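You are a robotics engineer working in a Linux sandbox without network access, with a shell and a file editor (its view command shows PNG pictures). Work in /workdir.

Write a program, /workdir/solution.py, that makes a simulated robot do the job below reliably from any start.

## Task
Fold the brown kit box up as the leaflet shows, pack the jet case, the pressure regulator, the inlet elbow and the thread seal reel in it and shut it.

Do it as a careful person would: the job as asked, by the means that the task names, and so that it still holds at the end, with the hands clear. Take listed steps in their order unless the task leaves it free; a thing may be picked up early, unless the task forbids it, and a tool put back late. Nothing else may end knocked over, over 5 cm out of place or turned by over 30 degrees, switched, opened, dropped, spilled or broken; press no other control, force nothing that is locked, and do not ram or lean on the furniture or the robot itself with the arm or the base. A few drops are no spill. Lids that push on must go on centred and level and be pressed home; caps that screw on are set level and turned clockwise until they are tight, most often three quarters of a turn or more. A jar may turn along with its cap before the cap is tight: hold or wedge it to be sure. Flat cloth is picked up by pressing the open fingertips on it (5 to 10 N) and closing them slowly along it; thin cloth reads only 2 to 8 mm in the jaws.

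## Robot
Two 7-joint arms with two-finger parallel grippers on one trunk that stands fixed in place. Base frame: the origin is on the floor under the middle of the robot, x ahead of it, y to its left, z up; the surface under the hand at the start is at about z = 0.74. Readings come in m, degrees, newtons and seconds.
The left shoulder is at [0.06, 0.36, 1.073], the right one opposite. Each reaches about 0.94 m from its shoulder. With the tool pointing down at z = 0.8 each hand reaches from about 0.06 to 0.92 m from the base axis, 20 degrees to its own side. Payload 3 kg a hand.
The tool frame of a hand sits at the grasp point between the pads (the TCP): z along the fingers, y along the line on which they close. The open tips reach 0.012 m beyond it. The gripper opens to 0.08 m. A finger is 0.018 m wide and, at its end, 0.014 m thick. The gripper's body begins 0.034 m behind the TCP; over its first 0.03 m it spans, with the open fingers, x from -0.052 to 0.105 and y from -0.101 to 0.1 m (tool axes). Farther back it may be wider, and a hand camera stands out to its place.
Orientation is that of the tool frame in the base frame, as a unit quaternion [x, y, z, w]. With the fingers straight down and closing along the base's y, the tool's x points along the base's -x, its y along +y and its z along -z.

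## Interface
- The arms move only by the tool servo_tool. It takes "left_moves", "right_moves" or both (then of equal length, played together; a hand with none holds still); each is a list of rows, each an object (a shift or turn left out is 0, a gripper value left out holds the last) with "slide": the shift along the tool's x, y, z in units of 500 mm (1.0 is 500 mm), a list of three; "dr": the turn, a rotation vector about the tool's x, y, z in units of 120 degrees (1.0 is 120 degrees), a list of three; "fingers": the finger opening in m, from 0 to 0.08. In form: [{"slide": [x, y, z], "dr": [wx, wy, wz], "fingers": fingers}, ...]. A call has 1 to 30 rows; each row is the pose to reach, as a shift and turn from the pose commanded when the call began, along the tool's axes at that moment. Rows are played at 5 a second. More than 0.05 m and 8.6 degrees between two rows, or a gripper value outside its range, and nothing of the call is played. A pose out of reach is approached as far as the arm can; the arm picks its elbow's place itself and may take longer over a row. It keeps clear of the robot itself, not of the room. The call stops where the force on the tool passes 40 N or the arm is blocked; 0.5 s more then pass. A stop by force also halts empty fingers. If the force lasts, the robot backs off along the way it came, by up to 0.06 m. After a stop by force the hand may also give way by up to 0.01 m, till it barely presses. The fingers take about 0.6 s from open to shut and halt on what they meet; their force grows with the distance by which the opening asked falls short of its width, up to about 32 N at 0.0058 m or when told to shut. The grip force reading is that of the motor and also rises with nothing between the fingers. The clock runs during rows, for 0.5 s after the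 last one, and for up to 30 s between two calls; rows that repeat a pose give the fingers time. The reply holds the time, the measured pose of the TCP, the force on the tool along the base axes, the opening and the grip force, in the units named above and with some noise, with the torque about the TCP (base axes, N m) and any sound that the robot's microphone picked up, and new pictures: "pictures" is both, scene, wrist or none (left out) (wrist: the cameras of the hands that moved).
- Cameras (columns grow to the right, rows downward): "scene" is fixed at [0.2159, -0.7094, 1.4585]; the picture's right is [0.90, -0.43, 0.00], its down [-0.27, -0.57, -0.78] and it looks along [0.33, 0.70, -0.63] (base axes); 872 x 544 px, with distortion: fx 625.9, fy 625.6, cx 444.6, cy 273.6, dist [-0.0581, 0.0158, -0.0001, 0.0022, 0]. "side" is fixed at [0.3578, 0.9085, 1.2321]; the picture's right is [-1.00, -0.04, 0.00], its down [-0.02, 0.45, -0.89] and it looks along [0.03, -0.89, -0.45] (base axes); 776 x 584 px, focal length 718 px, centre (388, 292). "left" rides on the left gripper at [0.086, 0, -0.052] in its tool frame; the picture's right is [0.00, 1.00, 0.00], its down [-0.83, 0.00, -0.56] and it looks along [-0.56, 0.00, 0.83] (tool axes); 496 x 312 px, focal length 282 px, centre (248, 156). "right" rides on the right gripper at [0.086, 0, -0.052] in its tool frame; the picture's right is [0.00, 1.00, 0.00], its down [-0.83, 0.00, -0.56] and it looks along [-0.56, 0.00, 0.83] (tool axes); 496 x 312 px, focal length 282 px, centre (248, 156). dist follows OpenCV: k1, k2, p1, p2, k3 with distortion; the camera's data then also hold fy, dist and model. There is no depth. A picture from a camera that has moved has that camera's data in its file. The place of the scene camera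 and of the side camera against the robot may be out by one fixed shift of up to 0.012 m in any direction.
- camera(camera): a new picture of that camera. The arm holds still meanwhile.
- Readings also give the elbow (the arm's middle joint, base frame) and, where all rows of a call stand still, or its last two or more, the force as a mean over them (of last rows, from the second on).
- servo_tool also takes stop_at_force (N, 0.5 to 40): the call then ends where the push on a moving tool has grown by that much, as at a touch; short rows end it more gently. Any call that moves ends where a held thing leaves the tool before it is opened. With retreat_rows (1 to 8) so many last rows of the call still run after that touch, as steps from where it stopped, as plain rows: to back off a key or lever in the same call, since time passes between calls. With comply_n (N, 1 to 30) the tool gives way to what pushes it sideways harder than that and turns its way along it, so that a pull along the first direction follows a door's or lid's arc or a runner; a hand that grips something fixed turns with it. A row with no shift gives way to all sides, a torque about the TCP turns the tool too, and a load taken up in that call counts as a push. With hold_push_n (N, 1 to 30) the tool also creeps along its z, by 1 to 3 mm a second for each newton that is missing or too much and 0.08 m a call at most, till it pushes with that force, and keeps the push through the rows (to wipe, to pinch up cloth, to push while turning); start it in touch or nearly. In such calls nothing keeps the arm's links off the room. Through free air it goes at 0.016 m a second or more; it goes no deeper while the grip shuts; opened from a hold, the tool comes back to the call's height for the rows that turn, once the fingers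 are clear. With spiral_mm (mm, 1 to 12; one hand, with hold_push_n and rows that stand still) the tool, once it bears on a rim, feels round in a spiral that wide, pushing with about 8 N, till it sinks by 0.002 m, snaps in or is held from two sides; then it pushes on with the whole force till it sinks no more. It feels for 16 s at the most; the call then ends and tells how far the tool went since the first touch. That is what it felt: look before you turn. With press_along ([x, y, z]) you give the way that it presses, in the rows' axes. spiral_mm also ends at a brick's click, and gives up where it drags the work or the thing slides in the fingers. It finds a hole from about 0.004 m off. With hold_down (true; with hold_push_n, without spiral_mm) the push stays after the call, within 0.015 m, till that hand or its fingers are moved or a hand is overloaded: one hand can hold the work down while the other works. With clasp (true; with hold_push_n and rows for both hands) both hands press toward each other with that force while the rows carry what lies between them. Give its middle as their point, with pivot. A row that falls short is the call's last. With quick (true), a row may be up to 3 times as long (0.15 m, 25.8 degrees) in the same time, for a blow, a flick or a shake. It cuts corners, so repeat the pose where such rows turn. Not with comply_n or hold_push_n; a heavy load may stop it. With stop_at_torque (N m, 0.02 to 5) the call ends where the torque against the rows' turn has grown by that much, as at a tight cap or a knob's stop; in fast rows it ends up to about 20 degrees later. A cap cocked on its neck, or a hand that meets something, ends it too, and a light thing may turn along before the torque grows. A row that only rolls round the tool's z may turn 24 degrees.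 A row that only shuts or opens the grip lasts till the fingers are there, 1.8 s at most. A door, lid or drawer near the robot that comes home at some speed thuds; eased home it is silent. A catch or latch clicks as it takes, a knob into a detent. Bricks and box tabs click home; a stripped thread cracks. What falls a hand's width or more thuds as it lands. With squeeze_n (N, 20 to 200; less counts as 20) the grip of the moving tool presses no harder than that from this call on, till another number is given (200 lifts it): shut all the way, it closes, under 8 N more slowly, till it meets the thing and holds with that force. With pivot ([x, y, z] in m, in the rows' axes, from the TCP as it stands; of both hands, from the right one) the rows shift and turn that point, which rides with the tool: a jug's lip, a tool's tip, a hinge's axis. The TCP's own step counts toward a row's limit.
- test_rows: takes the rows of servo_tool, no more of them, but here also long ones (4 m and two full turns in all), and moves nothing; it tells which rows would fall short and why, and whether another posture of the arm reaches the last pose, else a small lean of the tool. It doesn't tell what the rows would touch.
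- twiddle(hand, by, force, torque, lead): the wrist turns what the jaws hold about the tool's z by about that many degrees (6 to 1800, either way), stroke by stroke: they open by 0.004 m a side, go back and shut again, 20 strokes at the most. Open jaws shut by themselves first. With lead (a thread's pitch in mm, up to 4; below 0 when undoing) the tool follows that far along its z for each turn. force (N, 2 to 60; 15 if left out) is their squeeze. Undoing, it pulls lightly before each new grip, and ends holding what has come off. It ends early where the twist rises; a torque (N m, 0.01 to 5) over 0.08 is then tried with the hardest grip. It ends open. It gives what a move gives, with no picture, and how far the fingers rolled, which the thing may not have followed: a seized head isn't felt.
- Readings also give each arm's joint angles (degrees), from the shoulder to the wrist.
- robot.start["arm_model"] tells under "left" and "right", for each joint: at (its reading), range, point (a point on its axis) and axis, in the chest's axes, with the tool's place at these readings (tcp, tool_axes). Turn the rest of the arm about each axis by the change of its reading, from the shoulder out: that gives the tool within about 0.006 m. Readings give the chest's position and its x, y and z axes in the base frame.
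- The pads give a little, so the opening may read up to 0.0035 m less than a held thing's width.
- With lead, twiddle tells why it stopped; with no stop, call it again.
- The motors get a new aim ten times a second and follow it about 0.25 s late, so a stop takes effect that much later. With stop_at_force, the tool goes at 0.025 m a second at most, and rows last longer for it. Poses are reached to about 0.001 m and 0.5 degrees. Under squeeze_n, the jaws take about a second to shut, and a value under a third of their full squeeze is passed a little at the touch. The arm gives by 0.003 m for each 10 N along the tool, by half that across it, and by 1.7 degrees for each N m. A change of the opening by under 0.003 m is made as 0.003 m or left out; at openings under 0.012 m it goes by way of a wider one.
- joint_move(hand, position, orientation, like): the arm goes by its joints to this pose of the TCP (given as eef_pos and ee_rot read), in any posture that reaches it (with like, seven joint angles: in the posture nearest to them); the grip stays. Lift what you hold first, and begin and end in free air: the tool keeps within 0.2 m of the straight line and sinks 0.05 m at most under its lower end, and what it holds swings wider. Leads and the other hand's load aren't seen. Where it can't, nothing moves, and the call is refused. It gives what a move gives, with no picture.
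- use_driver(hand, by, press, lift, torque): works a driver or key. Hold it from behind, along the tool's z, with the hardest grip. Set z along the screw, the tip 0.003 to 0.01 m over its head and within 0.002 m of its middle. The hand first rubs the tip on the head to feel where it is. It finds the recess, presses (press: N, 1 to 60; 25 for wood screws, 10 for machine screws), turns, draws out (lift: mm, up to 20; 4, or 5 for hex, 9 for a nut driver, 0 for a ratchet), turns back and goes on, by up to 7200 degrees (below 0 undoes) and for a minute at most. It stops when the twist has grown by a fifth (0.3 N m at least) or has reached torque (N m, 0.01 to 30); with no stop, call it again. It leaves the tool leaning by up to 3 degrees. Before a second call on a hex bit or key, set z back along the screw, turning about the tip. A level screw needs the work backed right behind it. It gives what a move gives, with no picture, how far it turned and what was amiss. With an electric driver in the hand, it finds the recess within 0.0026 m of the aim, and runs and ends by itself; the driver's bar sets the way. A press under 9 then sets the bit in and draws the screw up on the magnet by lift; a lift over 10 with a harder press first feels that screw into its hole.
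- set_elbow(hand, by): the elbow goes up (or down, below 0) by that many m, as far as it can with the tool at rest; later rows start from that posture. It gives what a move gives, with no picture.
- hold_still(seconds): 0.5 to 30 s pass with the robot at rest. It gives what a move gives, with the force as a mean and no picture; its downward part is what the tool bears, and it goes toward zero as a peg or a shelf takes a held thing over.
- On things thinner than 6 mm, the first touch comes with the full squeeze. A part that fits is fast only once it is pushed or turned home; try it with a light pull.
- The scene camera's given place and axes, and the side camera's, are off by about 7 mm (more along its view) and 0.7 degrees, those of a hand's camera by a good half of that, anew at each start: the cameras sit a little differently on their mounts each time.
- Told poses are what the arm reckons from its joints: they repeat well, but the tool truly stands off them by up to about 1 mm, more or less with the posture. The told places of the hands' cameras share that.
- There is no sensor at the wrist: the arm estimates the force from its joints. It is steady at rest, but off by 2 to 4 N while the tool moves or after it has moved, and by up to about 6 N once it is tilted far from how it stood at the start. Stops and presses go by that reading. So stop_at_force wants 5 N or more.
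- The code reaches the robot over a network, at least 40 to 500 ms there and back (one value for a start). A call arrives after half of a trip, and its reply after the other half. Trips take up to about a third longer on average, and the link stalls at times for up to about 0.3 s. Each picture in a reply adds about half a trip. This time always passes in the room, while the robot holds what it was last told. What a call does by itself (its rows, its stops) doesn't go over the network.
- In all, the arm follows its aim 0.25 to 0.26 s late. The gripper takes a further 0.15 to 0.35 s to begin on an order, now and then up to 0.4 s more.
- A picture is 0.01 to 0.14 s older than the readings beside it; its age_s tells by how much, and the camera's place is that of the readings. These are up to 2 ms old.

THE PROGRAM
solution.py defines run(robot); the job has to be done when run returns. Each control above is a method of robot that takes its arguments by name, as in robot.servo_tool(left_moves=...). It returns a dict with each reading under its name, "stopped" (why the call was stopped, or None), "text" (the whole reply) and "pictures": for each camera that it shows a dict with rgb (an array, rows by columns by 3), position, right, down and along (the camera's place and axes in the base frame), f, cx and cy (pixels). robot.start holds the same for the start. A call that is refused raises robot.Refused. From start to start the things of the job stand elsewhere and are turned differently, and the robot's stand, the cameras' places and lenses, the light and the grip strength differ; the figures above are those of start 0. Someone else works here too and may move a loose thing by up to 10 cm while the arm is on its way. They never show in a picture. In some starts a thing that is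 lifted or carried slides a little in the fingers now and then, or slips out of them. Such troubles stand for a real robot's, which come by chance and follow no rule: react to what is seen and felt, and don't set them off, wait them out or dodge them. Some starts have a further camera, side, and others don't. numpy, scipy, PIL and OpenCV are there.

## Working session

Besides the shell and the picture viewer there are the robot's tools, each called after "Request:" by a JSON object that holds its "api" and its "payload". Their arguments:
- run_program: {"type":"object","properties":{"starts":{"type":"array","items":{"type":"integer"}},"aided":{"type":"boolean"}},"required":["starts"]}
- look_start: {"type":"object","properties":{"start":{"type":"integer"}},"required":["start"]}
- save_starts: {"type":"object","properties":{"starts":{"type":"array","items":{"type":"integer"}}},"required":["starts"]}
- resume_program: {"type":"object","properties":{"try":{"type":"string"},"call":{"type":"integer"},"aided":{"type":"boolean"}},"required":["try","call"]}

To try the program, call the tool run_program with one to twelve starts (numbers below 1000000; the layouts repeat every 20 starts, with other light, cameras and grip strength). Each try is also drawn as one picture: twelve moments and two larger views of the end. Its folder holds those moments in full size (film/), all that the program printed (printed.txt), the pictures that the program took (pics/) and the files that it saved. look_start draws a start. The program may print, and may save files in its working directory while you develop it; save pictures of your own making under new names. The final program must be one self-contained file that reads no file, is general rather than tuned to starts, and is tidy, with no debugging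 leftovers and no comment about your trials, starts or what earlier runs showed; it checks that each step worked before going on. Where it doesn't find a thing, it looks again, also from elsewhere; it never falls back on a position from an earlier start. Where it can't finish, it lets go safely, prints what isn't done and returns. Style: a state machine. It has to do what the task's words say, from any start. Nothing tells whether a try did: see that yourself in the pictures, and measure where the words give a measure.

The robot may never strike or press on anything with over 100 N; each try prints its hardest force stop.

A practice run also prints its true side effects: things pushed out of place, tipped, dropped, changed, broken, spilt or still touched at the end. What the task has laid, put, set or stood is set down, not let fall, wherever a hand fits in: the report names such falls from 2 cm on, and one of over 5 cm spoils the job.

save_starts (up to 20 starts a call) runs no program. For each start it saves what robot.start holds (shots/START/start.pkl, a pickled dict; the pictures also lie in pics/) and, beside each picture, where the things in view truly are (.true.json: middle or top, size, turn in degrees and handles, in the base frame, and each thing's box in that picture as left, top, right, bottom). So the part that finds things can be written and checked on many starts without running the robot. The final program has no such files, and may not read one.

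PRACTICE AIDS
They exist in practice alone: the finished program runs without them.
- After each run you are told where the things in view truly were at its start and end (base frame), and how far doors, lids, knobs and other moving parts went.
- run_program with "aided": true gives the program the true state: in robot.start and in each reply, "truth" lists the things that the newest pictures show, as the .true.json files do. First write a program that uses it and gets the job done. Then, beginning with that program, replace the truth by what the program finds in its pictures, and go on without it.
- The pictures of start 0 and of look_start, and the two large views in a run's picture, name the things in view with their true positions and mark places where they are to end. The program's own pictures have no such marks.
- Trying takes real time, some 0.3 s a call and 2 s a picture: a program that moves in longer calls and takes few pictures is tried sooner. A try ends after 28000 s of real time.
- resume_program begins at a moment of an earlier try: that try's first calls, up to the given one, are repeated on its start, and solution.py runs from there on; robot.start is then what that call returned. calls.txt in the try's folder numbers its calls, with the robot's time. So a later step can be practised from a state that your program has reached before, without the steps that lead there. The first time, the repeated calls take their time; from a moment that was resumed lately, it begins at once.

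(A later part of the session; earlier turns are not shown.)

View /workdir/tmp/ends.png

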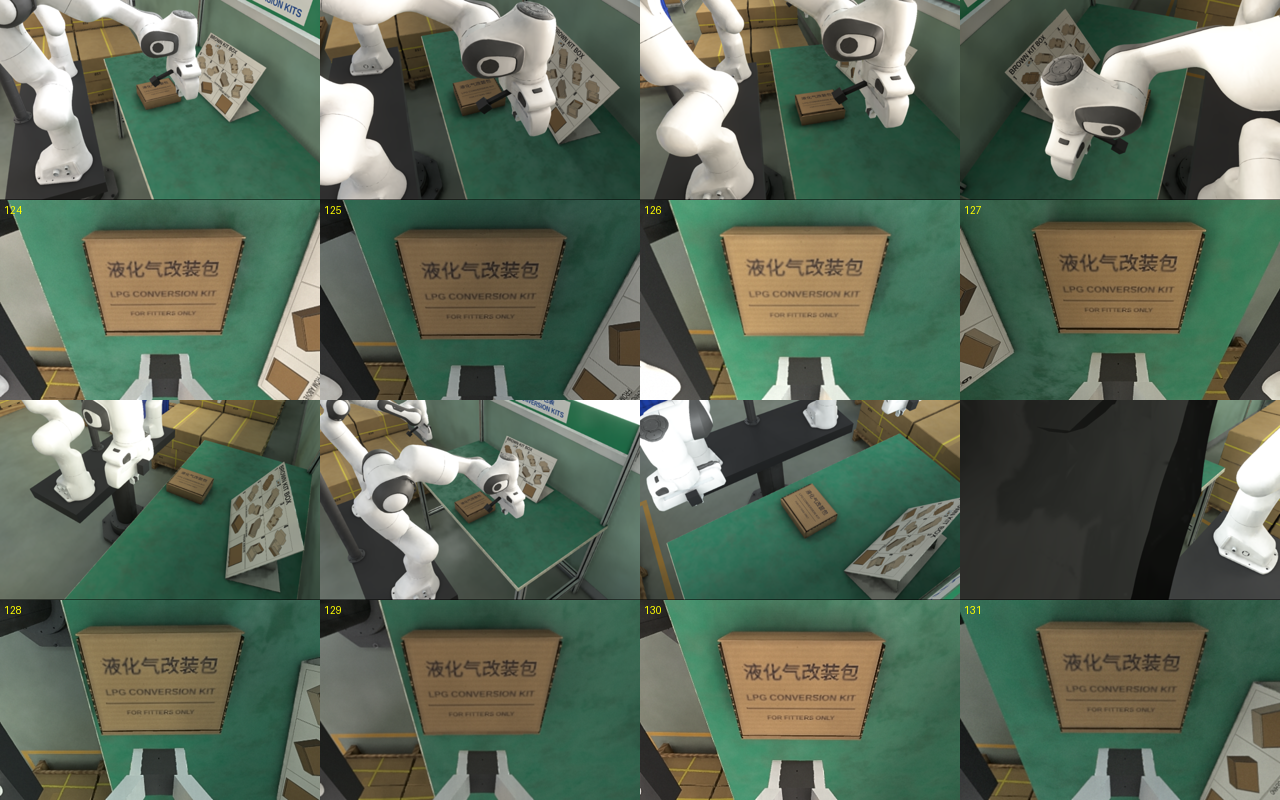

